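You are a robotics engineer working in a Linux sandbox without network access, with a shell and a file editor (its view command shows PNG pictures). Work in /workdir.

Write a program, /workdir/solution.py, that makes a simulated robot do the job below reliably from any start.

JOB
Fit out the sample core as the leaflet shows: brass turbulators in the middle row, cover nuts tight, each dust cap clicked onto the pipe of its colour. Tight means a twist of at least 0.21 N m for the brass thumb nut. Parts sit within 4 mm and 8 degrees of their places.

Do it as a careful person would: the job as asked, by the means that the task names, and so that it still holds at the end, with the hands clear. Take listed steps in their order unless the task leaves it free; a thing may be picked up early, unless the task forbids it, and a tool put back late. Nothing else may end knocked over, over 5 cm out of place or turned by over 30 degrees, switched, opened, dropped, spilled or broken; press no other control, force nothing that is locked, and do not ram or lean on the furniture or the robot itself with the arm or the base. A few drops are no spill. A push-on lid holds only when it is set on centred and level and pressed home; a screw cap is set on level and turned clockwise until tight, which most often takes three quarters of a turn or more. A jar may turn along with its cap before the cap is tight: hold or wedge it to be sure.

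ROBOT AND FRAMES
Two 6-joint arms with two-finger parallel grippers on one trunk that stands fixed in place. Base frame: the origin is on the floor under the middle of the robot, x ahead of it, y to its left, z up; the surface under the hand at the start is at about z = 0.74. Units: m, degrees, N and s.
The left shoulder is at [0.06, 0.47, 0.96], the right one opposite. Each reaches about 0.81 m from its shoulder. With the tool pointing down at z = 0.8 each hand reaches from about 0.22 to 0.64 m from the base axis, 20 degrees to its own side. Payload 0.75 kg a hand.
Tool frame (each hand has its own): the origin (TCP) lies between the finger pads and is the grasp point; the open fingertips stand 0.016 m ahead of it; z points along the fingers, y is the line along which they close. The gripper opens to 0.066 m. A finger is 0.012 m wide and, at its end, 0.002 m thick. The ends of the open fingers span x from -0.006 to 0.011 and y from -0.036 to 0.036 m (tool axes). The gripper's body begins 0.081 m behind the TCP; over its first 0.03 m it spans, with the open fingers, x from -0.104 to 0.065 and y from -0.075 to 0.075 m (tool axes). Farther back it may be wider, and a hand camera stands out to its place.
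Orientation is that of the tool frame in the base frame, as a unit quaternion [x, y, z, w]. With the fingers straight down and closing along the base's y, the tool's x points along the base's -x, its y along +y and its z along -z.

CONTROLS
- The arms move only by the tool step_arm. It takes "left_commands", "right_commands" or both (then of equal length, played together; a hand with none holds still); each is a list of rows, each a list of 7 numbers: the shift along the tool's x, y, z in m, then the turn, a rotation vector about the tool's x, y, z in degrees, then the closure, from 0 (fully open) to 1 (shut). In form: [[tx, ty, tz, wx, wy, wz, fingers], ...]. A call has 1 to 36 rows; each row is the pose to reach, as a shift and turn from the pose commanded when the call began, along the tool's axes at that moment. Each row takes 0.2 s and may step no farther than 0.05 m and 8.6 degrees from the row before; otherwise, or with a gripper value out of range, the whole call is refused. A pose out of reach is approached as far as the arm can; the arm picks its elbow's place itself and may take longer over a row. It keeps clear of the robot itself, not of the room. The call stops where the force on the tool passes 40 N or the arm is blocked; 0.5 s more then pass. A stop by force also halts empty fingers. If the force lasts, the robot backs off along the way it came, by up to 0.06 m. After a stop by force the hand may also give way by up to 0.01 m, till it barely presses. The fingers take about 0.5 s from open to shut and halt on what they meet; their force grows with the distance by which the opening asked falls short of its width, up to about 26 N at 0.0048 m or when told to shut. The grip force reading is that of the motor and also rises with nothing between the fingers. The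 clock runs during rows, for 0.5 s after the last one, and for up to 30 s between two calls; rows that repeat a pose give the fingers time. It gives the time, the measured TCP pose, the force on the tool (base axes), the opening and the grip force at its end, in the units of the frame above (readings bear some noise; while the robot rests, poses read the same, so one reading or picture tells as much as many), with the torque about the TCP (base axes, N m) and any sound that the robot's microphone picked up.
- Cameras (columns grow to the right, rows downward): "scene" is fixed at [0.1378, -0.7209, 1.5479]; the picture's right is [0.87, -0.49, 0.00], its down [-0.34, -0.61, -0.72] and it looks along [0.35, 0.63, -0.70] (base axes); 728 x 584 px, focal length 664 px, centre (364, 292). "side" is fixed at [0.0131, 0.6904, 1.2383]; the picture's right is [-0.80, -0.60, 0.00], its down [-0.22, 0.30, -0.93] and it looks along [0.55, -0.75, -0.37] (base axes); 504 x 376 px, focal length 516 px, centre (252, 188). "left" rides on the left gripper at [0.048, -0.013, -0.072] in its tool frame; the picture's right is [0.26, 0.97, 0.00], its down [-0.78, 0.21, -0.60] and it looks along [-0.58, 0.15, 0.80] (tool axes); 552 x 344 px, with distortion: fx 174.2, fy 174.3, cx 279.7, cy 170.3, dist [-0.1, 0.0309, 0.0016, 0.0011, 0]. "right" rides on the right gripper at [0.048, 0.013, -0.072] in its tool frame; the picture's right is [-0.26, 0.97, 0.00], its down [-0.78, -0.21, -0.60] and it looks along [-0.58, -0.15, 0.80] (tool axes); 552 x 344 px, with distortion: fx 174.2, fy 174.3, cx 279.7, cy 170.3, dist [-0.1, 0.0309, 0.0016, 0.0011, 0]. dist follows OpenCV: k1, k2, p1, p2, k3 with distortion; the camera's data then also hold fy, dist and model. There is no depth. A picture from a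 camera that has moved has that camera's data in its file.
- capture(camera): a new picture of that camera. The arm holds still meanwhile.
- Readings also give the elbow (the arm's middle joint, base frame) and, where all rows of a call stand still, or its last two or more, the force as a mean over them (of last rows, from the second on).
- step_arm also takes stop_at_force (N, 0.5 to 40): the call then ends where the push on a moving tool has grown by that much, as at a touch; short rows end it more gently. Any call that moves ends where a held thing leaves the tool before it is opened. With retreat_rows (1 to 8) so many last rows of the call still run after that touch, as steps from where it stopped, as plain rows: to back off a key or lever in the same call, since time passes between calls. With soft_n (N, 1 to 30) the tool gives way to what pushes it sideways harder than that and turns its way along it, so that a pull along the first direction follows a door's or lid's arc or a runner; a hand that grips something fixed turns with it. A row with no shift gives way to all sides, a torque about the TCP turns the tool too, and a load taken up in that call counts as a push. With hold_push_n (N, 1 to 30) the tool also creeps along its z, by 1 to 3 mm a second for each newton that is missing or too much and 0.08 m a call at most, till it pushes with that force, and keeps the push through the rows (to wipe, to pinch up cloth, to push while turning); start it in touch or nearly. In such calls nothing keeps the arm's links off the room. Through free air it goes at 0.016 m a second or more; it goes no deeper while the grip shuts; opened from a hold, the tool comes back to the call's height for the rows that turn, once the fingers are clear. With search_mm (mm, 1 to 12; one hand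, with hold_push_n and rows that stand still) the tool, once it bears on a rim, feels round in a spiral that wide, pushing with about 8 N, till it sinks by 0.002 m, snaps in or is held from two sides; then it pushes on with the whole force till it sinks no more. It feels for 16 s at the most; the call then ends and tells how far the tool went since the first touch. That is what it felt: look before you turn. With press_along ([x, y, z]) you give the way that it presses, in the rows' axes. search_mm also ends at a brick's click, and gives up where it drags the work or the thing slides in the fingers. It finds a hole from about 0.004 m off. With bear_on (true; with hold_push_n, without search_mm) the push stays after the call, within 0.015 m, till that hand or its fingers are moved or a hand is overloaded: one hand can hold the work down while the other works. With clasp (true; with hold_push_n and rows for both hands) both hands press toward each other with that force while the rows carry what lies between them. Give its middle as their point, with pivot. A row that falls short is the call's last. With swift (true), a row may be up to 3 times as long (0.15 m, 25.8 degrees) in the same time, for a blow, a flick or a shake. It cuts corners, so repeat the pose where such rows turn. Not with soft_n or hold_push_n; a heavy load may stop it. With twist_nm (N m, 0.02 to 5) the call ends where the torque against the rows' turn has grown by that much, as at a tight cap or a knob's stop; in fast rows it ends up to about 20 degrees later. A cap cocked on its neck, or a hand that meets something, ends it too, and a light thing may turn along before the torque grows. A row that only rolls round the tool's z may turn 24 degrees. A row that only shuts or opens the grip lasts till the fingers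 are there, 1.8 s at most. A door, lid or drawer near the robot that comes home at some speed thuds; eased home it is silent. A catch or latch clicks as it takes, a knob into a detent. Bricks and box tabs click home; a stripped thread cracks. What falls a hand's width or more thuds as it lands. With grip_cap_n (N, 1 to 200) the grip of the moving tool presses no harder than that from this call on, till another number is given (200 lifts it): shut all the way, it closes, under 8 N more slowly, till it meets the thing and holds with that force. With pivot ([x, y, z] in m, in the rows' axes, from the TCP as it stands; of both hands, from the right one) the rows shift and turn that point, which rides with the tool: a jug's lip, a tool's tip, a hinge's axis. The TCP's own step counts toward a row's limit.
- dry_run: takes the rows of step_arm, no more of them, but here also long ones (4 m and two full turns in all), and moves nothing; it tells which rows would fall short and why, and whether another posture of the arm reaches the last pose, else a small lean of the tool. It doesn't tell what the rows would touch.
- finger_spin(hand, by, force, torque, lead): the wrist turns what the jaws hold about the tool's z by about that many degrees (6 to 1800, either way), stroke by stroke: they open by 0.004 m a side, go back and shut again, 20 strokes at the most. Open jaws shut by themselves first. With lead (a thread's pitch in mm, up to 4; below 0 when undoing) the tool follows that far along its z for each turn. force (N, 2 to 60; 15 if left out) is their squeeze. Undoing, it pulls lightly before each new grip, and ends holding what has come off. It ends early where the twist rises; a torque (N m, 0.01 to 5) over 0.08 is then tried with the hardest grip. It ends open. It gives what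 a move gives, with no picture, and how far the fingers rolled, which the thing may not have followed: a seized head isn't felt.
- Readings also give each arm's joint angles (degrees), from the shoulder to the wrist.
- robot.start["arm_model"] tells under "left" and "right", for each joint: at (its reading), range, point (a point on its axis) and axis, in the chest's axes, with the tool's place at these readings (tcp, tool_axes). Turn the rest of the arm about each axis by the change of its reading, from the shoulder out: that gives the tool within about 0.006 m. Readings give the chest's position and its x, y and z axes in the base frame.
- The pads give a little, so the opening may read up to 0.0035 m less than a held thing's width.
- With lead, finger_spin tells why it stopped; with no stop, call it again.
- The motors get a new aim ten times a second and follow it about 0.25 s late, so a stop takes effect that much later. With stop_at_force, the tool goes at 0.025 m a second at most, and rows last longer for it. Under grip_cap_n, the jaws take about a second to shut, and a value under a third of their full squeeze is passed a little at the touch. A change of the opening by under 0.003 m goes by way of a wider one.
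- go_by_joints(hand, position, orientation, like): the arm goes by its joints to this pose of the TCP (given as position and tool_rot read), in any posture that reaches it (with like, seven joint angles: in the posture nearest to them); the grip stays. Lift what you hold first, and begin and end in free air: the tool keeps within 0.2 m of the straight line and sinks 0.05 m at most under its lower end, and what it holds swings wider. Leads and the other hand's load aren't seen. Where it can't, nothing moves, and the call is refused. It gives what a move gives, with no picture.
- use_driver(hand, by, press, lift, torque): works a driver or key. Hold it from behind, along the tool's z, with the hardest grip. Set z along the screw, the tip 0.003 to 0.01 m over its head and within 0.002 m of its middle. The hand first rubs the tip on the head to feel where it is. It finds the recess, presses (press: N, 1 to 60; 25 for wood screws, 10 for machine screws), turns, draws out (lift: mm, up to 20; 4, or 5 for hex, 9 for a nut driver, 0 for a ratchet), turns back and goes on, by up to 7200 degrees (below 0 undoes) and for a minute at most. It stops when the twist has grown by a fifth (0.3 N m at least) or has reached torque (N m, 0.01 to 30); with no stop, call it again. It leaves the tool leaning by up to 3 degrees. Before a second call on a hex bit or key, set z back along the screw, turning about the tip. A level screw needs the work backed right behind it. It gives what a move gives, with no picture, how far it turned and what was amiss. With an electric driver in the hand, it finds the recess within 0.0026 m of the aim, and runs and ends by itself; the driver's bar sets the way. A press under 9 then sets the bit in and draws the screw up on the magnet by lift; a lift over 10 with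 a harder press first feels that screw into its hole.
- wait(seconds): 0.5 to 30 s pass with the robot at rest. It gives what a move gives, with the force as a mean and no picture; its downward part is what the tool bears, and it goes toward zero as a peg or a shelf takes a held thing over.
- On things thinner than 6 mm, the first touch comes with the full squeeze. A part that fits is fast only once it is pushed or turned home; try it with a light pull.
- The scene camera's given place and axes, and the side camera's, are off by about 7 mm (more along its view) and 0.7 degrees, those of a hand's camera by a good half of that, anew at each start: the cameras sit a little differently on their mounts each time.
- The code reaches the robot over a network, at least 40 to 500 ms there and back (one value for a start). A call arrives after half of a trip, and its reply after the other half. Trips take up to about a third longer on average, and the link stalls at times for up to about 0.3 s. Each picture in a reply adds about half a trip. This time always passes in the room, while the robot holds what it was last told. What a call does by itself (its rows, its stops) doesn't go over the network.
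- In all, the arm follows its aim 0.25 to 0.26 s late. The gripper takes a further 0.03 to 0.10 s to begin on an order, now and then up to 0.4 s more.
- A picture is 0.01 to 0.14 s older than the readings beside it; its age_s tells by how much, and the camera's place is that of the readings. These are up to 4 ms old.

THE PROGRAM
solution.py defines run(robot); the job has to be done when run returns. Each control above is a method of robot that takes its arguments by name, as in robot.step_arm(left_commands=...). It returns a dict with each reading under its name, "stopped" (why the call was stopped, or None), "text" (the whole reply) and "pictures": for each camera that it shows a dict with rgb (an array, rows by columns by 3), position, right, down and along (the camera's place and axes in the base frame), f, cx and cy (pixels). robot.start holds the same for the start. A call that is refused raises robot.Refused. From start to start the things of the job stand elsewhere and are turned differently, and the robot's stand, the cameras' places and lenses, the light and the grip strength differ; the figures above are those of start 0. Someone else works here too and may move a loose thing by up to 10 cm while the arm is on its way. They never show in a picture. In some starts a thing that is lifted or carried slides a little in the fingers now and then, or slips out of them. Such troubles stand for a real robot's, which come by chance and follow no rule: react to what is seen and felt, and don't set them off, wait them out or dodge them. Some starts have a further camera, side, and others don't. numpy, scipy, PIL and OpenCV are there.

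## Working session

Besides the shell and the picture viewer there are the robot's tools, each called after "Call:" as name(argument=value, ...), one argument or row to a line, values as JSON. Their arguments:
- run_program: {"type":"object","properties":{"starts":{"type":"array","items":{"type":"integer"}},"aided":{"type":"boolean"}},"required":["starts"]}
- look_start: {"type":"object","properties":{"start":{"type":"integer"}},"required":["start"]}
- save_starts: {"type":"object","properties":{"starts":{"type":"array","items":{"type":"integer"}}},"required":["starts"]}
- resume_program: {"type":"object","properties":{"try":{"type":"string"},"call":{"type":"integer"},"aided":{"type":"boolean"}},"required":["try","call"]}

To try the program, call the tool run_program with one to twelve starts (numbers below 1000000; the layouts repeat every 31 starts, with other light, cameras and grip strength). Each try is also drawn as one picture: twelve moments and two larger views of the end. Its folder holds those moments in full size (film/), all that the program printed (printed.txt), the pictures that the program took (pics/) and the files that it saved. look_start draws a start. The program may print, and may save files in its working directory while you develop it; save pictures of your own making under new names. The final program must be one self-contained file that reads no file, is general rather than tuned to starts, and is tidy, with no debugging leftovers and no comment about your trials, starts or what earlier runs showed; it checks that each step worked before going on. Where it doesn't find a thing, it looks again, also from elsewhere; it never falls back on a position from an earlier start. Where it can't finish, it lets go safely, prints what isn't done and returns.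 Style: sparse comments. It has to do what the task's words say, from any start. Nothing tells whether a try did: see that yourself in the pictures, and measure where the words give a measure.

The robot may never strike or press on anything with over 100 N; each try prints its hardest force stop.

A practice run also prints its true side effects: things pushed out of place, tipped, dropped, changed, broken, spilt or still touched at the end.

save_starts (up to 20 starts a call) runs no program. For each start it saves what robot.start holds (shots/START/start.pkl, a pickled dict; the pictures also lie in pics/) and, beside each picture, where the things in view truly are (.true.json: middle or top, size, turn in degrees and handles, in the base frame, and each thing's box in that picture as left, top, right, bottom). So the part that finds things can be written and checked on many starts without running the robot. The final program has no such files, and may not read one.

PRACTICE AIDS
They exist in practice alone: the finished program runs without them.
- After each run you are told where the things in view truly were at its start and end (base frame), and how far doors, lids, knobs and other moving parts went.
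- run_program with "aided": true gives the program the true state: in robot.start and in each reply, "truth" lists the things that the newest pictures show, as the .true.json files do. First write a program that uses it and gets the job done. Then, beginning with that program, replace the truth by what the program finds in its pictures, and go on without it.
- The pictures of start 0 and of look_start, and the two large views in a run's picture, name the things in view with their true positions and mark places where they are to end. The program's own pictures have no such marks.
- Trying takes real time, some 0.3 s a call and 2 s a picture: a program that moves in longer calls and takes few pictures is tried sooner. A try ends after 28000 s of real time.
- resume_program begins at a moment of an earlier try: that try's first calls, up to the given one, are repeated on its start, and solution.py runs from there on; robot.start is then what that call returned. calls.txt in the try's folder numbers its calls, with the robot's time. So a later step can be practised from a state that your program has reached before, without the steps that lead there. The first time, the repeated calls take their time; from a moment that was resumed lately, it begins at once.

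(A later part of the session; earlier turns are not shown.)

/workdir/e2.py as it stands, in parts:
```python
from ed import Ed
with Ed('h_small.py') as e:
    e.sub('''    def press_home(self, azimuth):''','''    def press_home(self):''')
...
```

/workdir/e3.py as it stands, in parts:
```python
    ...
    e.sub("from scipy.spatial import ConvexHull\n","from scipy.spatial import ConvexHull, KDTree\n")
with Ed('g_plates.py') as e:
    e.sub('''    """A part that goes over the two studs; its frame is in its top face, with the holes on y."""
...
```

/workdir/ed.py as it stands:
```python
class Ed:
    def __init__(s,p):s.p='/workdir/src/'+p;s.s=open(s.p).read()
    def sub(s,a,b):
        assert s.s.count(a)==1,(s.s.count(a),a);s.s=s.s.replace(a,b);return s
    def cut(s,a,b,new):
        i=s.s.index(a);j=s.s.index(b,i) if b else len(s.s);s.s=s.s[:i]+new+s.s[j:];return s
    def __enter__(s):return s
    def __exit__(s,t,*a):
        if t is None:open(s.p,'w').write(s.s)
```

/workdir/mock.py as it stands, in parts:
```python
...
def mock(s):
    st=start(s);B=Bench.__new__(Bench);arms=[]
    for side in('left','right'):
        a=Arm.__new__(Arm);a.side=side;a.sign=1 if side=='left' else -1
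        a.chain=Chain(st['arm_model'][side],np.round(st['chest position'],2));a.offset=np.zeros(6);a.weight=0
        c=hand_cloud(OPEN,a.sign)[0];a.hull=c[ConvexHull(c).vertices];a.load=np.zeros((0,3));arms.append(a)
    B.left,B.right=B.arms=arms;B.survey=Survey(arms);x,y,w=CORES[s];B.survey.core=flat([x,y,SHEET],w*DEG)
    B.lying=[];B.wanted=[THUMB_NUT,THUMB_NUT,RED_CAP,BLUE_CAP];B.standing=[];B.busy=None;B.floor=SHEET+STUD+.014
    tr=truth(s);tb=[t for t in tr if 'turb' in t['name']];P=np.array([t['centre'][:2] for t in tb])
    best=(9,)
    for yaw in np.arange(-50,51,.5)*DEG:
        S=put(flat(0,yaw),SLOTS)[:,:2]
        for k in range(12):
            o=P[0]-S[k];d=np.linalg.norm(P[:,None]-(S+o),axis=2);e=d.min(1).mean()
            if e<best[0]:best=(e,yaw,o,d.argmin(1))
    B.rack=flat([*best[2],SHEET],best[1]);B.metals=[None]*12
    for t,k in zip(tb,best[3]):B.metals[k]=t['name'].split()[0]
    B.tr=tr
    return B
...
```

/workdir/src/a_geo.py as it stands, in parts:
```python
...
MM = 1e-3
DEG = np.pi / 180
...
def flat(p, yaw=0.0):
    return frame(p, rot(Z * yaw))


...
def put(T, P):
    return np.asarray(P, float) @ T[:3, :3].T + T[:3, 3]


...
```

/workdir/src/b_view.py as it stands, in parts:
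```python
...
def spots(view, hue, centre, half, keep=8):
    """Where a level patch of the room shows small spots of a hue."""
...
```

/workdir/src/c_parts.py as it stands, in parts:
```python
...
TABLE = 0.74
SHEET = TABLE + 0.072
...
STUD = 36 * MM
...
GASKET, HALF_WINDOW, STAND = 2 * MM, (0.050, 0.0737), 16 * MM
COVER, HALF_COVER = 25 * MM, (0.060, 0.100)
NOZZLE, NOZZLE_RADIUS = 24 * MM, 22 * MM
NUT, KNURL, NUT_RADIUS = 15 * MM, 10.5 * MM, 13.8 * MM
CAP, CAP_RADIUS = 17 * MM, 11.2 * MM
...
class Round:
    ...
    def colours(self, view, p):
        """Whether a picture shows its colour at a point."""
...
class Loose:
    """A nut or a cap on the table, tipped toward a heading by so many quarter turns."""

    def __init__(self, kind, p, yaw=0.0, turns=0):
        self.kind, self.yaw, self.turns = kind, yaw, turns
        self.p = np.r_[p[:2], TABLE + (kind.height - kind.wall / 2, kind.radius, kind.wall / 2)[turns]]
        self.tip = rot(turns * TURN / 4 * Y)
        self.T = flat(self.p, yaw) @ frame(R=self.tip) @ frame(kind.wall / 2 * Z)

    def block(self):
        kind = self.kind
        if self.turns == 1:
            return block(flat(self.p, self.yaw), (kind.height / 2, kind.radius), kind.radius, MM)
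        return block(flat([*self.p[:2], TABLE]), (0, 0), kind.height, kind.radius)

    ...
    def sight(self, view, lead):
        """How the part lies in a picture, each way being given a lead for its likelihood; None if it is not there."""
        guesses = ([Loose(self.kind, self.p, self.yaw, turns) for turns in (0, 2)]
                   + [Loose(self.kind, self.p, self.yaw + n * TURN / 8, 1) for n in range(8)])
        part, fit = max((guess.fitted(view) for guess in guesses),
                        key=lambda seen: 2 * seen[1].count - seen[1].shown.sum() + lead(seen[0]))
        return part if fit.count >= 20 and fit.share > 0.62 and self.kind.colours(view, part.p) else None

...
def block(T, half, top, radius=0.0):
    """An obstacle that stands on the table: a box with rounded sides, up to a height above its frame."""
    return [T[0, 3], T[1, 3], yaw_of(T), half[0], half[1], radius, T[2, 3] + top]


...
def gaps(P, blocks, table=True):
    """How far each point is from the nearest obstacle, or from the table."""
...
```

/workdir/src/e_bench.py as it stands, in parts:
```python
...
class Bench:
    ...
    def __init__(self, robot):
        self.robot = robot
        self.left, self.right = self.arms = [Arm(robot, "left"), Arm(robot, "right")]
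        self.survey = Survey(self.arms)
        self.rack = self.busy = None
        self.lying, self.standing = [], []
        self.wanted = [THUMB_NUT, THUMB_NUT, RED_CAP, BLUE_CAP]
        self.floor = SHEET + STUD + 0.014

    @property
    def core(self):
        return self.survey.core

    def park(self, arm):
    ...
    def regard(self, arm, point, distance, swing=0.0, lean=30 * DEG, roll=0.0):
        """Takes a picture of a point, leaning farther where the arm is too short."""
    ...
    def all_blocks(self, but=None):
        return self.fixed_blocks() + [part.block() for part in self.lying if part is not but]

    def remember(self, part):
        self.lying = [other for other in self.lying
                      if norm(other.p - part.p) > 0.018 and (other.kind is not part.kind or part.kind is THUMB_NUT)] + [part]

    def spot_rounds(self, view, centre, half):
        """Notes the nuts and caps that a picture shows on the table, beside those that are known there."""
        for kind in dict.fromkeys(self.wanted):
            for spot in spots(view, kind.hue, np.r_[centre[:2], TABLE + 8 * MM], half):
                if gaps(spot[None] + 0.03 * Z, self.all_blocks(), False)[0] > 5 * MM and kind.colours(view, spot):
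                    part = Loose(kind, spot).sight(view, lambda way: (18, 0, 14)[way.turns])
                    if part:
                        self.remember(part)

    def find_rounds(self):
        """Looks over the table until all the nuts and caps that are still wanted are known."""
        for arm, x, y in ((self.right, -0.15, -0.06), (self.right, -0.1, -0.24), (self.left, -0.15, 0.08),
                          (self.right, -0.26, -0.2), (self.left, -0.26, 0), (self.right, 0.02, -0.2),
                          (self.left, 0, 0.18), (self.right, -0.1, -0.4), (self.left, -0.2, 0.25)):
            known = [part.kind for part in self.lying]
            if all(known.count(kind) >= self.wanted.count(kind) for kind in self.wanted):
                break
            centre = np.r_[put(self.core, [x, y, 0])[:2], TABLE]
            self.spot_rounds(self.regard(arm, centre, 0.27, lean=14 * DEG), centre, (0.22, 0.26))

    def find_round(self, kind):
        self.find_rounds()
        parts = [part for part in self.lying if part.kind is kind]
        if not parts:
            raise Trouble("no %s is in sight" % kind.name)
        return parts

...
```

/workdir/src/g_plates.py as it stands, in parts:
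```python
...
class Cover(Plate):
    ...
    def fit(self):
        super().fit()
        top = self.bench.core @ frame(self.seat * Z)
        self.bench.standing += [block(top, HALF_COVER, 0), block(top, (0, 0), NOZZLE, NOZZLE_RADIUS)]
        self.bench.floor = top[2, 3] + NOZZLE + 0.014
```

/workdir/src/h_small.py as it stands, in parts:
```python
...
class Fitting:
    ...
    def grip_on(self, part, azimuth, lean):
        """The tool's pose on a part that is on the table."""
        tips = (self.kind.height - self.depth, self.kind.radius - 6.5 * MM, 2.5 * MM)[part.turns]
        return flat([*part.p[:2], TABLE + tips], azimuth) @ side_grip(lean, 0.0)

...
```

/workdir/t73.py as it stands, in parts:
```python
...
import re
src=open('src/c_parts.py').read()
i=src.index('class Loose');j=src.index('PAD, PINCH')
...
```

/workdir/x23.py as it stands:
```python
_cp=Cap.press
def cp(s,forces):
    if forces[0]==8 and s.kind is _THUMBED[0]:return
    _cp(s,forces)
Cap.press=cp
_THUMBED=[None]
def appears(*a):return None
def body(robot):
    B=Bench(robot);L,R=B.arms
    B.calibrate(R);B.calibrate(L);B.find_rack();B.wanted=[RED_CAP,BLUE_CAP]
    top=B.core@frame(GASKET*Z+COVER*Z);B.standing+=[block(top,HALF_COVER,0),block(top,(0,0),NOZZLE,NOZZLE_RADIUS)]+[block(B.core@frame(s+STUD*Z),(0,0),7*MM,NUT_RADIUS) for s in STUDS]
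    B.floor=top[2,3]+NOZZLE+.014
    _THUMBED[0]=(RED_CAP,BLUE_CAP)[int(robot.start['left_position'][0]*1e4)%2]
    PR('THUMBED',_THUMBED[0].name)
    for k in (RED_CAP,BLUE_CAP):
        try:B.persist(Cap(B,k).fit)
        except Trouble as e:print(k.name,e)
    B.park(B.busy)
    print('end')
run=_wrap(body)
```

```bash
cd /workdir && python - <<'E'
from ed import Ed
with Ed('c_parts.py') as e:
    e.sub('''NOZZLE, NOZZLE_RADIUS = 24 * MM, 22 * MM
''','''COVER_TOP = SHEET + GASKET + COVER
NOZZLE, NOZZLE_RADIUS = 24 * MM, 22 * MM
''')
    e.sub('"""A nut or a cap on the table, tipped toward a heading by so many quarter turns."""','"""A nut or a cap on the table or the cover, tipped toward a heading by so many quarter turns."""')
    e.sub('''        self.p = np.r_[p[:2], TABLE + (kind.height''','''        self.floor = TABLE if p[2] < SHEET else COVER_TOP
        self.p = np.r_[p[:2], self.floor + (kind.height''')
    e.sub("return block(flat([*self.p[:2], TABLE]), (0, 0), kind.height, kind.radius)","return block(flat([*self.p[:2], self.floor]), (0, 0), kind.height, kind.radius)")
with Ed('h_small.py') as e:
    e.sub('''"""The tool's pose on a part that is on the table."""''','''"""The tool's pose on a loose part."""''')
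    e.sub("return flat([*part.p[:2], TABLE + tips], azimuth)","return flat([*part.p[:2], part.floor + tips], azimuth)")
with Ed('e_bench.py') as e:
    e.cut('''    def spot_rounds(self''','''    def find_round(self, kind):''','''    def spot_rounds(self, view, centre, half):
        """Notes the nuts and caps that a picture shows lying at a level, beside those that are known there."""
        for kind in dict.fromkeys(self.wanted):
            for spot in spots(view, kind.hue, centre + 8 * MM * Z, half):
                if 5 * MM < gaps(spot[None], self.all_blocks())[0] < 9 * MM and kind.colours(view, spot):
                    part = Loose(kind, spot).sight(view, lambda way: (18, 0, 14)[way.turns])
                    if part:
                        self.remember(part)

    def find_rounds(self):
        """Looks about until all the nuts and caps that are still wanted are known."""
        left, right = self.arms
        places = [(arm, x, y, TABLE) for arm, x, y in (
            (right, -0.15, -0.06), (right, -0.1, -0.24), (left, -0.15, 0.08), (right, -0.26, -0.2), (left, -0.26, 0),
            (right, 0.02, -0.2), (left, 0, 0.18), (right, -0.1, -0.4), (left, -0.2, 0.25))]
        if self.covered:
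            places[2:2] = (right, 0, -0.03, COVER_TOP), (left, 0, 0.03, COVER_TOP)
        for arm, x, y, z in places:
            known = [part.kind for part in self.lying]
            if all(known.count(kind) >= self.wanted.count(kind) for kind in self.wanted):
                break
            centre = np.r_[put(self.core, [x, y, 0])[:2], z]
            view = self.regard(arm, centre, 0.27 if z == TABLE else 0.19, lean=14 * DEG)
            self.spot_rounds(view, centre, (0.22, 0.26) if z == TABLE else (0.08, 0.14))

''')
    e.sub('''        self.floor = SHEET + STUD + 0.014

    @property
    def core(self):
        return self.survey.core
''','''        self.covered = False

    @property
    def core(self):
        return self.survey.core

    @property
    def floor(self):
        """The height above which a hand is clear of everything."""
        return (COVER_TOP + NOZZLE if self.covered else SHEET + STUD) + 0.014
''')
with Ed('g_plates.py') as e:
    e.sub("        self.bench.floor = top[2, 3] + NOZZLE + 0.014\n","        self.bench.covered = True\n")
E
grep -n "FLOOR" src/*.py | cut -c1-140; grep -n "gaps(.*False)" src/*.py | cut -c1-160; sed -i 's/;B.floor=SHEET+STUD+.014/;B.covered=False/' mock.py; sed -i 's/B.floor=top\[2,3\]+NOZZLE+.014/B.covered=True/' x23.py
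```

```text
src/f_turb.py:7:FLOOR = SHEET + STUD + 0.014
src/f_turb.py:88:        arm.travel(shifted(goal, 0.024 * Z), FLOOR, straddle(wrap(azimuth - hole.yaw, np.pi)))
src/f_turb.py:111:        arm.travel(at(BLADE + 0.018), FLOOR)
src/g_plates.py:97:        left.travel(self.lookout(grip), FLOOR, OPEN)
src/g_plates.py:110:        arm.travel(shifted(self.T @ grip, 0.05 * Z), FLOOR, self.width + 0.016)
src/e_bench.py:207:        merit = np.minimum(gaps(places, blocks, False), 0.08) - 0.5 * np.maximum(far, 0.57)
```

```bash
cd /workdir && ls && wc -l src/*.py && cat mk.sh clean.sh sm.sh ed.py
```

```text
a1.py
arm0.py
blade.pkl
body.py
bundle.py
cam.py
clean.sh
corefits.pkl
cores.pkl
dev.py
e1.py
e2.py
e3.py
ed.py
harness.py
head.py
hues.pkl
kin.py
kinfit.pkl
lg.sh
m1.py
m2.py
m3.py
m4.py
m5.py
mk.sh
mock.py
mont.py
nl.sh
nudge_old.txt
o0.txt
o1.txt
pics
runs
shots
sm.sh
solution.py
spots.pkl
src
src_bak1
src_bak2
src_bak3
src_bak4
src_bak5
start0
t1.py
t10.py
t11.py
t12.py
t13.py
t2.py
t20.py
t21.py
t22.py
t23.py
t24.py
t25.py
t26.py
t3.py
t30.py
t31.py
t32.py
t33.py
t34.py
t35.py
t36.py
t37.py
t38.py
t39.py
t4.py
t40.py
t41.py
t42.py
t43.py
t44.py
t45.py
t5.py
t50.py
t51.py
t52.py
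t6.py
t60.py
t61.py
t62.py
t63.py
t64.py
t65.py
t66.py
t67.py
t68.py
t69.py
t7.py
t70.py
t71.py
t72.py
t73.py
t74.py
t75.py
t76.py
t77.py
t78.py
t79.py
t8.py
t80.py
t81.py
t82.py
t9.py
t90.py
t91.py
v
x1.py
x10.py
x11.py
x12.py
x13.py
x14.py
x15.py
x16.py
x17.py
x18.py
x19.py
x2.py
x20.py
x21.py
x22.py
x23.py
x3.py
x4.py
x5.py
x6.py
x7.py
x8.py
   110 src/a_geo.py
   272 src/b_view.py
   283 src/c_parts.py
   419 src/d_arm.py
   247 src/e_bench.py
   207 src/f_turb.py
   233 src/g_plates.py
   353 src/h_small.py
    33 src/i_run.py
  2157 total
#!/bin/bash
cd /workdir; cat src/[a-y]_*.py harness.py "$@" > solution.py; python -c "import ast;ast.parse(open('solution.py').read())"
#!/bin/bash
cd /workdir; cat src/[a-y]_*.py | grep -v "self\.dbg(" > solution.py; python -c "import ast;ast.parse(open('solution.py').read())"
#!/bin/bash
# summary of a run: troubles, picks, finishing times, weak signs
for d in "$@"; do echo "== $d"; f=runs/$d/log.txt
grep -E "TROUBLE|PICK|PUT|DONE (Gasket|Cover|Nut|Cap)|Traceback|Error|heard" $f | grep -v "NOTE" | sed -E 's/ +/ /g' | cut -c1-130
echo "blade min $(grep BLADE $f | grep -oE ' 0\.[0-9]{2} op' | sort | head -2 | tr -d '\n') n=$(grep -c BLADE $f) moves=$(grep -c 'MOVE' $f) tabs $(grep TAB $f | awk '{print $NF}' | sort | head -3 | tr '\n' ' ') inhand=$(grep -c INHAND $f) first=$(grep -c 'NOTE first' $f) slip=$(grep -c 'NOTE slip' $f)"
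done
class Ed:
    def __init__(s,p):s.p='/workdir/src/'+p;s.s=open(s.p).read()
    def sub(s,a,b):
        assert s.s.count(a)==1,(s.s.count(a),a);s.s=s.s.replace(a,b);return s
    def cut(s,a,b,new):
        i=s.s.index(a);j=s.s.index(b,i) if b else len(s.s);s.s=s.s[:i]+new+s.s[j:];return s
    def __enter__(s):return s
    def __exit__(s,t,*a):
        if t is None:open(s.p,'w').write(s.s)
```

```bash
cd /workdir && cat src/a_geo.py src/b_view.py src/c_parts.py
```

```text
"""Fits out the sample core: turbulators, gasket, cover, thumb nuts and dust caps.

The joints are soft and the readings are off, so every grasp and every seating is steered by
the hand's camera: edge models of the parts are fitted to its pictures.
"""
import contextlib
import copy
import functools

import cv2
import numpy as np
from scipy.spatial import ConvexHull, KDTree
from scipy.spatial.transform import Rotation

MM = 1e-3
DEG = np.pi / 180
TURN = 2 * np.pi
X, Y, Z = np.eye(3)


class Trouble(Exception):
    """A step did not work out."""


class Slipped(Trouble):
    """A part has left the fingers, or was not where they closed."""


# ---------------------------------------------------------------- frames

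def rot(w):
    return cv2.Rodrigues(np.asarray(w, float))[0]


def rotvec(R):
    return Rotation.from_matrix(R).as_rotvec()


def squared_up(M):
    u, _, v = np.linalg.svd(np.asarray(M, float))
    return u @ v


def frame(p=(0, 0, 0), R=np.eye(3)):
    T = np.eye(4)
    T[:3, :3], T[:3, 3] = R, p
    return T


def flat(p, yaw=0.0):
    return frame(p, rot(Z * yaw))


def inv(T):
    return frame(-T[:3, :3].T @ T[:3, 3], T[:3, :3].T)


def put(T, P):
    return np.asarray(P, float) @ T[:3, :3].T + T[:3, 3]


def twist(x):
    return frame(x[:3], rot(x[3:]))


def untwist(T):
    return np.r_[T[:3, 3], rotvec(T[:3, :3])]


def shifted(T, d):
    return frame(T[:3, 3] + d, T[:3, :3])


def yaw_of(T):
    return np.arctan2(T[1, 0], T[0, 0])


def levelled(T):
    return flat(T[:3, 3], yaw_of(T))


def tilt_of(T):
    return np.arccos(np.clip(T[2, 2], -1, 1))


def wrap(a, period=2 * np.pi):
    return (a + period / 2) % period - period / 2


def unit(v):
    return v / np.maximum(np.linalg.norm(v, axis=-1, keepdims=True), 1e-12)


def norm(v):
    return float(np.linalg.norm(v))


def heading(a):
    return np.array([np.cos(a), np.sin(a), 0.0])


def leaning(azimuth, lean):
    """Tool axes: fingers down, leaning toward the azimuth, closing level, camera underneath."""
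    return rot(Z * azimuth) @ rot(-Y * lean) @ np.diag([-1.0, 1, -1])


def sigmas(shift, turn):
    return np.r_[np.ones(3) * shift, np.ones(3) * turn]


# ---------------------------------------------------------------- pictures and edge fitting

LIGHT, WARM, GREEN, RED, BLUE, YELLOW, ANY = range(7)
HUES = np.array([[0.3, 0.4, 0.3], [1.0, -0.6, -0.4], [-1.0, 1.0, 0.0], [1.0, -1.0, 0.0],
                 [-0.5, -0.5, 1.0], [0.7, 0.3, -1.0], [0, 0, 0]], np.float32)


def logs(light):
    return np.log(light + 0.006) / 2.2


def fallen(step, hue, fall):
    """How much of the expected fall in hue a step in colour shows."""
    size = np.linalg.norm(step @ HUES[:3].T * np.float32([1, 2, 2]), axis=-1) if np.any(hue == ANY) else 0
    return np.where(hue == ANY, size, np.sum(step * HUES[hue], -1)) / fall


class View:
    """One picture, with its lens and its camera's place: as read, and as best known."""

    def __init__(self, pic):
        self.rgb = np.ascontiguousarray(pic["rgb"])
        self.read = frame(pic["position"], squared_up(np.transpose([pic["right"], pic["down"], pic["along"]])))
        self.pose = self.read
        self.f = np.array([pic["f"], pic.get("fy", pic["f"])], float)
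        self.c = np.array([pic["cx"], pic["cy"]], float) - 0.5
        self.dist = np.array(pic.get("dist", np.zeros(5)), float)
        self.size = np.array(self.rgb.shape[1::-1])
        self.hidden = np.zeros(self.rgb.shape[:2], np.uint8)
        self.light = (self.rgb.astype(np.float32) / 255) ** 2.2
        self.softened = logs(cv2.GaussianBlur(self.light, (0, 0), 0.6))

    def project(self, P):
        z = np.maximum(P[..., 2], 1e-3)
        x, y = np.clip(P[..., 0] / z, -3, 3), np.clip(P[..., 1] / z, -3, 3)
        k1, k2, p1, p2, k3 = self.dist
        r = x * x + y * y
        g = 1 + r * (k1 + r * (k2 + r * k3))
        bent = np.stack([x * g + 2 * p1 * x * y + p2 * (r + 2 * x * x),
                         y * g + p1 * (r + 2 * y * y) + 2 * p2 * x * y], -1)
        return bent * self.f + self.c

    def rays(self, uv):
        K = np.array([[self.f[0], 0, self.c[0]], [0, self.f[1], self.c[1]], [0, 0, 1]])
        uv = np.asarray(uv, float)
        n = cv2.undistortPointsIter(uv.reshape(-1, 1, 2), K, self.dist, None, None, (3, 40, 1e-8))
        return np.concatenate([n.reshape(uv.shape), np.ones(uv.shape[:-1] + (1,))], -1)

    def sees(self, uv, margin=3):
        inside = np.all((uv > margin) & (uv < self.size - 1 - margin), -1)
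        i = np.clip(np.rint(uv).astype(int), 0, self.size - 1)
        return inside & (self.hidden[i[..., 1], i[..., 0]] == 0)

    def hide(self, P, margin=1):
        """Marks as hidden what lies behind the hull of these points (camera frame)."""
        uv = np.clip(self.project(P[P[:, 2] > 2 * MM]), -2000, 2000)
        if len(uv) > 2:
            hull = cv2.convexHull(np.rint(uv * 8).astype(np.int32))
            cv2.fillConvexPoly(self.hidden, hull, 1, shift=3)
            cv2.polylines(self.hidden, [hull], True, 1, 2 * margin + 1, shift=3)

    def sample(self, uv, picture=None):
        m = uv.reshape(len(uv), -1, 2).astype(np.float32)
        got = cv2.remap(self.light if picture is None else picture, m, None, cv2.INTER_LINEAR,
                        borderMode=cv2.BORDER_REPLICATE)
        return got.reshape(uv.shape[:-1] + (3,))

    def plan_view(self, T, half, step):
        """The plane z = 0 of T (in the camera's frame) seen square on; rows run along its x."""
        xs, ys = (np.arange(-h, h + step / 2, step) for h in half)
        grid = np.stack(np.broadcast_arrays(xs[:, None], ys[None, :], 0.0), -1)
        uv = self.project(put(T, grid))
        return self.sample(uv), self.sees(uv, 1), grid


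class Edges:
    """Points on a model's outlines, each with its tangent, its outward side and the hue that falls there."""

    def __init__(self):
        self.parts = []

    def add(self, P, tangent, out, hue, fall, tag=0):
        n = len(P)
        if n:
            self.parts.append(np.column_stack([P, np.broadcast_to(tangent, (n, 3)), np.broadcast_to(out, (n, 3)),
                                               np.full(n, hue), np.full(n, fall), np.full(n, tag)]))

    def line(self, a, b, out, hue, fall, step=5 * MM, tag=0):
        a, b = np.asarray(a, float), np.asarray(b, float)
        n = max(2, int(norm(b - a) / step))
        self.add(a + (np.arange(n)[:, None] + 0.5) / n * (b - a), unit(b - a), out, hue, fall, tag)

    def circle(self, centre, radius, hue, fall, n=20, facing=None, tag=0):
        a = (np.arange(n) + 0.5) * 2 * np.pi / n
        out = np.column_stack([np.cos(a), np.sin(a), np.zeros(n)])
        if facing is not None:
            out = out[out @ unit(facing * (X + Y)) > 0.15]
        self.add(np.asarray(centre) + radius * out, np.cross(Z, out), out, hue, fall, tag)

    def slab(self, eye, half, low, high, hue, fall, step=5 * MM, window=False, tag=0):
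        """The outline of a flat box, or of a window in one, seen from above."""
        for out, along, d, w in ((X, Y, *half), (-X, Y, *half), (Y, X, *half[::-1]), (-Y, X, *half[::-1])):
            near = (eye @ out > d) != window
            mid = d * out + (low if near else high) * Z
            ends = (w - 2 * MM) * along
            self.line(mid - ends, mid + ends, -out if window else out, hue, fall, step, tag)

    def done(self):
        e = np.vstack(self.parts)
        self.P, self.tangent, self.out = e[:, :3], e[:, 3:6], e[:, 6:9]
        self.hue, self.fall, self.tag = e[:, 9].astype(int), e[:, 10], e[:, 11].astype(int)
        return self


class Fit:
    """A model's pose in the camera's frame, and how much of its outline was found."""

    def __init__(self, T, found, shown, tag, rms, cov):
        self.T, self.found, self.shown, self.tag, self.rms, self.cov = T, found, shown, tag, rms, cov
        self.count = int(found.sum())
        self.share = self.count / max(int(shown.sum()), 1)


def edges_of(model, T):
    return model(inv(T)[:3, 3]).done()


def find_edges(view, T, e, reach):
    """Looks across each model edge for the nearest fitting step in its hue."""
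    P = put(T, e.P)
    uv = view.project(P)
    along = unit(view.project(P + 1e-4 * e.tangent @ T[:3, :3].T) - uv)
    across = np.column_stack([-along[:, 1], along[:, 0]])
    across *= np.sign(np.sum(across * (view.project(P + 1e-4 * e.out @ T[:3, :3].T) - uv), 1))[:, None]
    shown = view.sees(uv) & view.sees(uv + 1.5 * across) & view.sees(uv - 1.5 * across) & (P[:, 2] > 0.01)
    s = np.arange(-np.ceil(reach) - 4, np.ceil(reach) + 4.1, 0.5)
    line = uv[:, None] + s[:, None] * across[:, None]
    light = sum(view.sample(line + k * along[:, None]) for k in (-0.8, 0, 0.8)) / 3
    c = logs(light)
    drop = np.zeros(c.shape[:2])
    drop[:, 3:-3] = fallen((c[:, :-6] + c[:, 1:-5] + c[:, 2:-4] - c[:, 4:-2] - c[:, 5:-1] - c[:, 6:]) / 3,
                           e.hue[:, None], e.fall[:, None])
    peak = (drop >= np.roll(drop, 1, 1)) & (drop > np.roll(drop, -1, 1)) & (drop > 0.2) & (np.abs(s) < reach + 1)
    merit = np.minimum(drop, 1.0) * np.exp(-0.5 * (s / (0.8 * reach)) ** 2) * peak
    k, rows = merit.argmax(1), np.arange(len(P))
    offset = s[k]
    for _ in range(2):  # the edge lies where the light is halfway between that of its two sides
        mid = np.rint((offset - s[0]) / 0.5).astype(int)
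        near = light[rows[:, None], np.clip(mid[:, None] + np.arange(-5, 6), 0, len(s) - 1)]
        a, b = near[:, :2].mean(1), near[:, -2:].mean(1)
        w = np.where(e.hue[:, None] == ANY, unit(logs(a) - logs(b)), HUES[e.hue]) / ((a + b) / 2 + 0.006)
        span = np.sum((a - b) * w, 1)
        part = np.einsum("nsc,nc->ns", near[:, 2:-2] - b[:, None], w) / np.where(abs(span) > 1e-3, span, 1)[:, None]
        offset = np.clip(s[0] + 0.5 * (mid + np.clip(part, 0, 1).sum(1) - 3.5), s[k] - 1.5, s[k] + 1.5)
    found = shown & (merit[rows, k] > 0) & view.sees(uv + offset[:, None] * across)
    return uv + offset[:, None] * across, across, np.minimum(drop[rows, k], 1.0) * found, shown


def refine(view, model, T, sigma, reaches=(5, 3, 2, 1.5), prior=None):
    """Gauss-Newton fit of a model's pose to the edges in a picture; sigma is how well the prior is known."""
    prior = T if prior is None else prior
    sigma = np.maximum(sigma, 1e-7)
    for reach in reaches:
        e = edges_of(model, T)
        target, across, strength, shown = find_edges(view, T, e, reach)
        for scale in (0.5 * reach, 0.3 * reach, 0.25 * reach):
            uv = view.project(put(T, e.P))
            miss = np.sum((target - uv) * across, 1)
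            J = np.column_stack([np.sum((view.project(put(T @ twist(d), e.P)) - uv) * across, 1) / 1e-6
                                 for d in np.eye(6) * 1e-6])
            w = strength / (1 + (miss / scale) ** 2) ** 2 / (0.5 + 0.5 * scale) ** 2
            H = J.T @ (J * w[:, None]) + np.diag(sigma ** -2.0)
            T = T @ twist(np.linalg.solve(H, J.T @ (w * miss) + untwist(inv(T) @ prior) / sigma ** 2))
    miss = np.sum((target - view.project(put(T, e.P))) * across, 1)
    found = (strength > 0.25) & (np.abs(miss) < 0.9)
    rms = float(np.sqrt(np.mean(miss[found] ** 2))) if found.any() else 9.0
    return Fit(T, found, shown, e.tag, rms, np.linalg.inv(H))


def contrast(view, e, T, moves, gap, pick=slice(None)):
    """How well each of a model's edge points lies on an edge of the picture, for many moves of a pose."""
    P = np.stack([e.P[pick] - gap * e.out[pick], e.P[pick] + gap * e.out[pick]]).reshape(-1, 3)
    R = T[:3, :3] @ Rotation.from_rotvec(moves[:, 3:]).as_matrix()
    Q = P.astype(np.float32) @ R.transpose(0, 2, 1).astype(np.float32) + put(T, moves[:, :3])[:, None]
    uv = view.project(Q).reshape(len(moves), 2, -1, 2)
    value = view.sample(uv, view.softened)
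    gain = fallen(value[:, 0] - value[:, 1], e.hue[pick], e.fall[pick])
    gain = np.where(e.hue[pick] == ANY, np.tanh(gain), np.clip(gain, -0.5, 1))
    return np.where(view.sees(uv, 1).all(1), gain, 0.25)


def search(view, model, T, draw, gap=2.5 * MM, count=700, rounds=5):
    """Coarse search: poses drawn about T are bred toward the best contrast across the model's edges."""
    rng = np.random.default_rng(0)
    e = edges_of(model, T)
    uv = view.project(put(T, e.P))
    pick = np.flatnonzero(np.all((uv > -40) & (uv < view.size + 40), 1))
    if len(pick) < 8:
        return T
    pick = rng.permutation(pick)[:140]
    z = rng.normal(size=(3 * count, draw.shape[1]))
    z[0] = 0
    for k in range(rounds):
        score = contrast(view, e, T, z @ draw.T, gap, pick).sum(1) - 0.5 * np.sum(z * z, 1)
        best = z[np.argsort(-score)[:max(3, 24 >> k)]]
        z = best[rng.integers(len(best), size=count)] + rng.normal(size=(count, z.shape[1])) * 0.3 * 0.62 ** k
        z[:len(best)] = best
    return T @ twist(draw @ best[0])


def match(view, model, T, sigma, gap, count=300):
    """The best pose near T for a model whose edges may have any hue, and how clear its outline is there."""
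    T = search(view, model, T, np.diag(sigma), gap, count)
    return T, float(contrast(view, edges_of(model, T), T, np.zeros((1, 6)), gap).mean())


def spread(T, sigma, swing):
    """Columns that span where a thing may appear: its own doubt, and the camera's swinging about the hand."""
    R, p = T[:3, :3], T[:3, 3] - 0.09 * Z
    return np.column_stack([np.diag(sigma)] + [swing * np.r_[R.T @ np.cross(a, p), R.T @ a] for a in np.eye(3)])


def appears(view, model, T, share=0.5):
    """Where a level thing that is expected at T appears to lie from the arm's present posture."""
    T = inv(view.pose) @ T
    T = search(view, model, T, spread(T, sigmas(2.5 * MM, DEG) * (1, 1, 1, 0.1, 0.1, 1), 0.3 * DEG), 1.5 * MM, 400)
    fit = refine(view, model, T, sigmas(4 * MM, 0.5 * DEG), (3, 2, 1.5))
    return view.pose @ fit.T if fit.count > 60 and fit.share > share else None


def scan(view, model, centre, half, yaws, gap=4 * MM, step=2.5 * MM, keep=4):
    """Slides a flat model over a level patch of the room and gives its likeliest places."""
    pad = int(0.14 / step)
    light, seen, grid = view.plan_view(inv(view.pose) @ frame(centre), np.add(half, pad * step), step)
    hues = logs(cv2.GaussianBlur(light, (0, 0), 0.8)) @ HUES.T
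    hues[~seen] = np.nan
    hues = np.ascontiguousarray(hues.transpose(2, 0, 1))
    rows, cols = np.subtract(seen.shape, 2 * pad)
    best, turn = np.full((rows, cols), -1e9), np.zeros((rows, cols))
    for yaw in yaws:
        e = edges_of(model, flat(-Z, yaw))
        pick = np.flatnonzero(np.abs(e.P[:, 2]) < 5 * MM)
        score = np.zeros((rows, cols), np.float32)
        for n in pick[::1 + len(pick) // 110]:
            (a, b), (c, d) = (pad + np.rint(put(flat(0, yaw), e.P[n] + g * e.out[n])[:2] / step).astype(int)
                              for g in (-gap, gap))
            gain = (hues[e.hue[n], a:a + rows, b:b + cols] - hues[e.hue[n], c:c + rows, d:d + cols]) / e.fall[n]
            score += np.nan_to_num(np.clip(gain, -0.5, 1), nan=0.1)
        turn[score > best] = yaw
        best = np.maximum(best, score)
    places = []
    for _ in range(keep):
        i, j = np.unravel_index(best.argmax(), best.shape)
        places.append(flat(centre + grid[i + pad, j + pad], turn[i, j]))
        best[max(i - 5, 0):i + 6, max(j - 5, 0):j + 6] = -1e9
    return places


def tone(view, P):
    uv = view.project(put(inv(view.pose), P))
    seen = view.sees(uv, 1)
    return np.median(logs(view.sample(uv[seen][None]))[0] @ HUES.T, 0) if seen.mean() > 0.4 else None


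def spots(view, hue, centre, half, keep=8):
    """Where a level patch of the room shows small spots of a hue."""
    light, seen, grid = view.plan_view(inv(view.pose) @ frame(centre), half, 2 * MM)
    value = logs(light) @ HUES[hue]
    value = np.where(seen, value - np.median(value[seen] if seen.any() else 0), 0).astype(np.float32)
    score = cv2.GaussianBlur(value, (0, 0), 3) - cv2.GaussianBlur(value, (0, 0), 9)
    peaks = np.argwhere((score == cv2.dilate(score, np.ones((9, 9)))) & (score > 0.08))
    return [centre + grid[i, j] for i, j in sorted(peaks, key=lambda peak: -score[tuple(peak)])[:keep]]


# ---------------------------------------------------------------- the parts' shapes

TABLE = 0.74
SHEET = TABLE + 0.072
HALF_SHEET = (0.062, 0.100)
BACK_ROW = [np.array([0.032, 0.038 * k, 0]) for k in (-1.5, -0.5, 0.5, 1.5)]
MIDDLE_ROW = [np.array([0.0, 0.038 * k, 0]) for k in (-1, 0, 1)]
FRONT_ROW = [hole * (-1, 1, 1) for hole in BACK_ROW]
TUBES = BACK_ROW + MIDDLE_ROW + FRONT_ROW
TUBE_RADIUS = 10.4 * MM


def core_model(eye):
    e = Edges()
    for n, hole in enumerate(TUBES):
        e.circle(hole, TUBE_RADIUS, LIGHT, -0.6, 20, tag=n)
    e.slab(eye, HALF_SHEET, -3 * MM, 0, WARM, 0.2, tag=-1)
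    return e


SLOTS = [np.array([0.046 * i, 0.040 * j, 0]) for i in (-1.5, -0.5, 0.5, 1.5) for j in (-1, 0, 1)]
HALF_RACK = (0.092, 0.070)
HALF_TAB, TAB, BLADE = 14 * MM, 14 * MM, 66 * MM
STUDS = [0.085 * Y, -0.085 * Y]
STUD = 36 * MM
PIPES = [np.array([0, 0.135, 0.003]), np.array([0, -0.135, 0.003])]
PIPE_RADIUS, BAND = 8 * MM, 25 * MM


def rack_model(eye):
    e = Edges()
    for n, slot in enumerate(SLOTS):
        e.circle(slot, 10.5 * MM, LIGHT, -0.4, 16, tag=n)
    for out, along, d, w in ((X, Y, *HALF_RACK), (-X, Y, *HALF_RACK), (Y, X, *HALF_RACK[::-1]), (-Y, X, *HALF_RACK[::-1])):
        if eye @ out < d:
            e.line(d * out - (w - 4 * MM) * along, d * out + (w - 4 * MM) * along, out, WARM, 0.25, tag=-1)
    return e


def blade_model(eye):
    """A turbulator's blade, half a turn of twist below the tab's foot."""
    e = Edges()
    u = np.linspace(0.22, 0.95, 36)
    turn = 185 * DEG * u * u * (3 - 2 * u)
    for side in (-1, 1):
        out = side * np.column_stack([np.cos(turn), np.sin(turn), 0 * u])
        P = out * np.interp(u, (0.82, 1), (9.1 * MM, 4 * MM))[:, None] + (1.5 * MM - BLADE * u[:, None]) * Z
        tangent, sight = unit(np.gradient(P, axis=0)), unit(P - eye)
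        e.add(P, tangent, unit(np.cross(tangent, sight)), ANY, 0.25)
    return e


def tab_model(eye):
    e = Edges()
    across = unit(np.cross(X, TAB * Z - eye))
    for side in (-1, 1):
        top = TAB * Z + side * 0.9 * MM * across
        e.line(top - 13 * MM * X, top + 13 * MM * X, side * across, ANY, 0.25, 1.5 * MM)
        end = side * HALF_TAB * X
        e.line(end + MM * Z, end + (TAB - MM) * Z, unit(np.cross(Z, end - eye)), ANY, 0.25, 1.5 * MM)
    return e


GASKET, HALF_WINDOW, STAND = 2 * MM, (0.050, 0.0737), 16 * MM
COVER, HALF_COVER = 25 * MM, (0.060, 0.100)
COVER_TOP = SHEET + GASKET + COVER
NOZZLE, NOZZLE_RADIUS = 24 * MM, 22 * MM
NUT, KNURL, NUT_RADIUS = 15 * MM, 10.5 * MM, 13.8 * MM
CAP, CAP_RADIUS = 17 * MM, 11.2 * MM


def gasket_model(eye):
    e = Edges()
    e.slab(eye, HALF_SHEET, -GASKET, 0, GREEN, 0.25, 4 * MM)
    e.slab(eye, HALF_WINDOW, -GASKET, 0, GREEN, 0.25, 4 * MM, window=True)
    for stud in STUDS:
        e.circle(stud - GASKET / 2 * Z, 4.2 * MM, GREEN, -0.25, 12, tag=1)
    return e


def cover_model(eye, hue=WARM):
    e = Edges()
    e.slab(eye, HALF_COVER, -COVER, 0, hue, 0.2, 4 * MM)
    for out, along, d, w in ((X, Y, *HALF_COVER), (Y, X, *HALF_COVER[::-1])):
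        if abs(eye @ out) > d + 0.02:
            out = out * np.sign(eye @ out)
            e.line(d * out - (w - 2 * MM) * along, d * out + (w - 2 * MM) * along, out, LIGHT, 0.2, 4 * MM, tag=2)
    corners = np.array([(i * HALF_COVER[0], j * HALF_COVER[1], 0) for i in (-1, 1) for j in (-1, 1)])
    sideways = unit(np.cross(Z, corners - eye)) @ eye
    for n, side in ((sideways.argmax(), 1), (sideways.argmin(), -1)) if norm(eye[:2]) > 0.12 else ():
        e.line(corners[n] - 2 * MM * Z, corners[n] - (COVER - 2 * MM) * Z, side * unit(np.cross(Z, corners[n] - eye)),
               hue, 0.2, 2 * MM, tag=3)
    for stud in STUDS:
        e.circle(stud, 4.9 * MM, LIGHT, -0.5, 14, tag=1)
    if eye[2] > NOZZLE + 0.02:
        e.circle(NOZZLE * Z, 19 * MM, LIGHT, -0.4, 30, tag=4)
    e.circle(0 * Z, NOZZLE_RADIUS, LIGHT, -0.2, 30, eye, tag=5)
    return e


def covered_model(eye):
    """The seated cover, and the pipe at its nearer end."""
    e = cover_model(eye, ANY)
    for pipe in PIPES:
        if eye @ unit(pipe * Y) > 0.09:
            e.circle(pipe - (GASKET + COVER) * Z, PIPE_RADIUS, ANY, 0.25, 40, tag=6)
    return e


def ring(radius, n=18):
    return radius * np.array([heading(a) for a in (np.arange(n) + 0.5) * TURN / n])


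def drum_outline(eye, radius, low, high):
    """Points on the outline of a cylinder about z, and their tangents."""
    out = ring(1.0, int(TURN * radius / (2.2 * MM)))
    lines = [np.column_stack([radius * out + z * Z, np.cross(Z, out)])[(out @ eye > radius) != (end * (eye[2] - z) > 0)]
             for z, end in ((low, -1), (high, 1))]
    if norm(eye[:2]) > max(radius, 0.15 * norm(eye)):
        for side in (-1, 1):
            flank = radius * rot(Z * side * np.arccos(radius / norm(eye[:2]))) @ unit(eye * (X + Y))
            lines += [np.r_[flank + z * Z, Z] for z in np.arange(low + MM, high - 0.5 * MM, 2.1 * MM)]
    return np.hsplit(np.vstack(lines), 2)


class Round:
    """The shape and colour of a nut or a cap; its frame is in its top face."""

    def __init__(self, name, hue, drums, bores):
        self.name, self.hue, self.drums, self.bores = name, hue, drums, bores
        self.radius, self.wall, self.height = drums[0][0], -drums[0][1], -drums[-1][1]
        self.rims = np.vstack([ring(radius) + z * Z for radius, *ends in drums for z in ends])

    def inside(self, P):
        return np.any([(np.hypot(P[..., 0], P[..., 1]) < radius) & (P[..., 2] > low) & (P[..., 2] < high)
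                       for radius, low, high in self.drums], 0)

    def model(self, eye):
        e = Edges()
        for radius, low, high in self.drums:
            P, tangent = drum_outline(eye, radius, low, high)
            sight = unit(P - eye)
            out = unit(np.cross(tangent, sight))
            out *= np.sign(np.sum(out * (P - (low + high) / 2 * Z), 1))[:, None]
            clear = ~self.inside(P + 0.5 * MM * out + np.linspace(-0.03, 0.03, 61)[:, None, None] * sight).any(0)
            e.add(P[clear], tangent[clear], out[clear], self.hue, 0.4)
        for radius, z, end in self.bores:
            if end * (eye[2] - z) > 0.25 * norm(eye):
                e.circle(z * Z, radius, LIGHT, -0.4, 16, tag=1)
        return e

    def colours(self, view, p):
        """Whether a picture shows its colour at a point."""
        own, around = tone(view, p + ring(6.5 * MM)), tone(view, p + ring(26 * MM))
        if own is None or around is None:
            return False
        red, blue, yellow = (own - around)[[RED, BLUE, YELLOW]]
        return self.hue == (RED if red > 0.6 else BLUE if blue > 0.42 else YELLOW if yellow > 0.18 and red > 0.08 else None)


THUMB_NUT = Round("thumb nut", YELLOW, [(NUT_RADIUS, -KNURL, 0), (9.6 * MM, -NUT, -KNURL)],
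                  [(4.45 * MM, 0, 1), (4.7 * MM, -NUT, -1)])
RED_CAP, BLUE_CAP = (Round(name, hue, [(CAP_RADIUS, -CAP, 0)], [(8.3 * MM, 0.8 * MM - CAP, -1)])
                     for name, hue in (("red cap", RED), ("blue cap", BLUE)))


class Loose:
    """A nut or a cap on the table or the cover, tipped toward a heading by so many quarter turns."""

    def __init__(self, kind, p, yaw=0.0, turns=0):
        self.kind, self.yaw, self.turns = kind, yaw, turns
        self.floor = TABLE if p[2] < SHEET else COVER_TOP
        self.p = np.r_[p[:2], self.floor + (kind.height - kind.wall / 2, kind.radius, kind.wall / 2)[turns]]
        self.tip = rot(turns * TURN / 4 * Y)
        self.T = flat(self.p, yaw) @ frame(R=self.tip) @ frame(kind.wall / 2 * Z)

    def block(self):
        kind = self.kind
        if self.turns == 1:
            return block(flat(self.p, self.yaw), (kind.height / 2, kind.radius), kind.radius, MM)
        return block(flat([*self.p[:2], self.floor]), (0, 0), kind.height, kind.radius)

    def veiled(self, eye, blocks):
        """How much of it the obstacles hide from an eye."""
        P = self.p + ring(self.kind.radius, 10)
        lines = P + np.linspace(0, 1, 20)[:, None, None] * (eye - P)
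        return np.mean(gaps(lines.reshape(-1, 3), blocks).reshape(20, -1).min(0) < 2 * MM)

    def fitted(self, view):
        """Where a picture shows it if it lies this way, and the fit."""
        doubt = (np.array([[3 * MM, 3 * MM, 1.4 * MM], [1e-3, 1e-3, 0.35 if self.turns == 1 else 1e-3]]) @ abs(self.tip)).ravel()
        T = search(view, self.kind.model, inv(view.pose) @ self.T, np.diag(0.7 * doubt), 1.6 * MM, 80, 4)
        fit = refine(view, self.kind.model, T, doubt, (3, 2, 1.5))
        T = view.pose @ fit.T
        return Loose(self.kind, put(T, -self.kind.wall / 2 * Z), np.arctan2(-T[0, 1], T[1, 1]), self.turns), fit

    def sight(self, view, lead):
        """How the part lies in a picture, each way being given a lead for its likelihood; None if it is not there."""
        guesses = ([Loose(self.kind, self.p, self.yaw, turns) for turns in (0, 2)]
                   + [Loose(self.kind, self.p, self.yaw + n * TURN / 8, 1) for n in range(8)])
        part, fit = max((guess.fitted(view) for guess in guesses),
                        key=lambda seen: 2 * seen[1].count - seen[1].shown.sum() + lead(seen[0]))
        return part if fit.count >= 20 and fit.share > 0.62 and self.kind.colours(view, part.p) else None

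    def lies_like(self, other):
        return self.turns == other.turns and abs(wrap(self.yaw - other.yaw)) < 20 * DEG


PAD, PINCH = np.array([2.5 * MM, 0, 10 * MM]), np.array([2 * MM, 0, 14 * MM])


def finger_points(opening, side, points):
    """Points on a finger, given in mm as (x, outward from the pad, z), in the tool's frame."""
    return (np.array(points) * MM + opening / 2 * Y) * (1, side, 1)


def fingers_model(opening):
    def model(eye):
        e = Edges()
        for side in (-1, 1):
            for ends, out, step in (([(4.1, 0.15, 15.5), (-0.2, 0.05, 15.3)], Z - side * Y, 0.8 * MM),
                                    ([(-2.6, 0.3, 12.6), (-21.9, 5.7, -40.2)], -X - side * Y, 4 * MM),
                                    ([(8.55, 3.55, 12.3), (13.1, 12.9, -9.8)], X + side * Y + Z, 2 * MM)):
                e.line(*finger_points(opening, side, ends), out, LIGHT, -0.5, step)
        return e
    return model


FINGER_HULLS = [[(-2, 0, 15.5), (6, 0, 15.5), (8, 3, 15), (-2, 3, 15), (15.5, 17.5, -20), (17, 3, -20),
                 (-26, 6, -50), (-27, 8, -58), (17, 3, -50)],
                [(15.5, 18, -22), (16, 4, -22), (18, 26, -33), (18, 5, -31), (22.5, 32, -43), (23, 6, -42),
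                 (24, 33, -53), (20, 8, -68), (20, 33, -68), (-25, 8, -68), (-25, 33, -68)]]


def filled(points):
    """The points, and more along every line between two of them."""
    t = np.linspace(0, 1, 6)[:, None, None, None]
    return (points[:, None] * t + points[None] * (1 - t)).reshape(-1, 3)


@functools.cache
def hand_cloud(opening, sign):
    """Points on the hand's surface in the tool's frame, each with the room it is to be given."""
    def rim(z, x0, x1, y0, y1):
        return [(x, y, z) for x in (x0, (x0 + x1) / 2, x1) for y in np.linspace(y0, y1, 2 + int((y1 - y0) / 9))]

    zs = np.r_[15.4:-20:-3.0, -22:-80:-6.0]
    knots = (-80, -53, -43, -20, 12, 15.4)
    sections = zip(zs, *(np.interp(zs, knots, v) for v in ((-25, -26, -23, -15, -3, -2), (22, 24, 23, 17, 8.6, 6),
                                                           (0, 0, 0, 0, 0, 0), (33, 33, 32, 20, 4.5, 3))))
    finger = [point for section in sections for point in rim(*section)]
    rest = (rim(-81, -24, 24, -75, 75) + rim(-105, -24, 24, -75, 75)
            + rim(-81, -104, -60, -25, 25) + rim(-111, -104, -60, -25, 25)
            + rim(-130, -40, 40, -40, 40) + rim(-165, -40, 40, -40, 40)
            + [(x, y - 14 * sign, z) for depth, reach in ((-70, 58), (-82, 66), (-94, 62))
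               for x, y, z in rim(depth, 32, reach, -13, 13)])
    P = np.vstack([finger_points(opening, side, finger) for side in (-1, 1)] + [np.array(rest) * MM])
    return P, np.interp(P[:, 2], (-0.07, 0.012), (11 * MM, 3.5 * MM))


def block(T, half, top, radius=0.0):
    """An obstacle that stands on the table: a box with rounded sides, up to a height above its frame."""
    return [T[0, 3], T[1, 3], yaw_of(T), half[0], half[1], radius, T[2, 3] + top]


def corners(obstacle):
    x, y, yaw, hx, hy, radius, top = obstacle
    return put(flat([x, y, 0], yaw), np.vstack([ring(radius, 8) + (i * hx, j * hy, z)
                                                for i in (-1, 1) for j in (-1, 1) for z in (TABLE, top)]))


def gaps(P, blocks, table=True):
    """How far each point is from the nearest obstacle, or from the table."""
    x, y, yaw, hx, hy, radius, top = np.array(blocks).T
    dx, dy = P[:, :1] - x, P[:, 1:2] - y
    u = np.abs(dx * np.cos(yaw) + dy * np.sin(yaw)) - hx
    v = np.abs(dy * np.cos(yaw) - dx * np.sin(yaw)) - hy
    side = np.hypot(np.maximum(u, 0), np.maximum(v, 0)) + np.minimum(np.maximum(u, v), 0) - radius
    over = P[:, 2:] - top
    gap = np.hypot(np.maximum(side, 0), np.maximum(over, 0)) + np.minimum(np.maximum(side, over), 0)
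    return np.minimum(gap.min(1), P[:, 2] - TABLE) if table else side.min(1)
```

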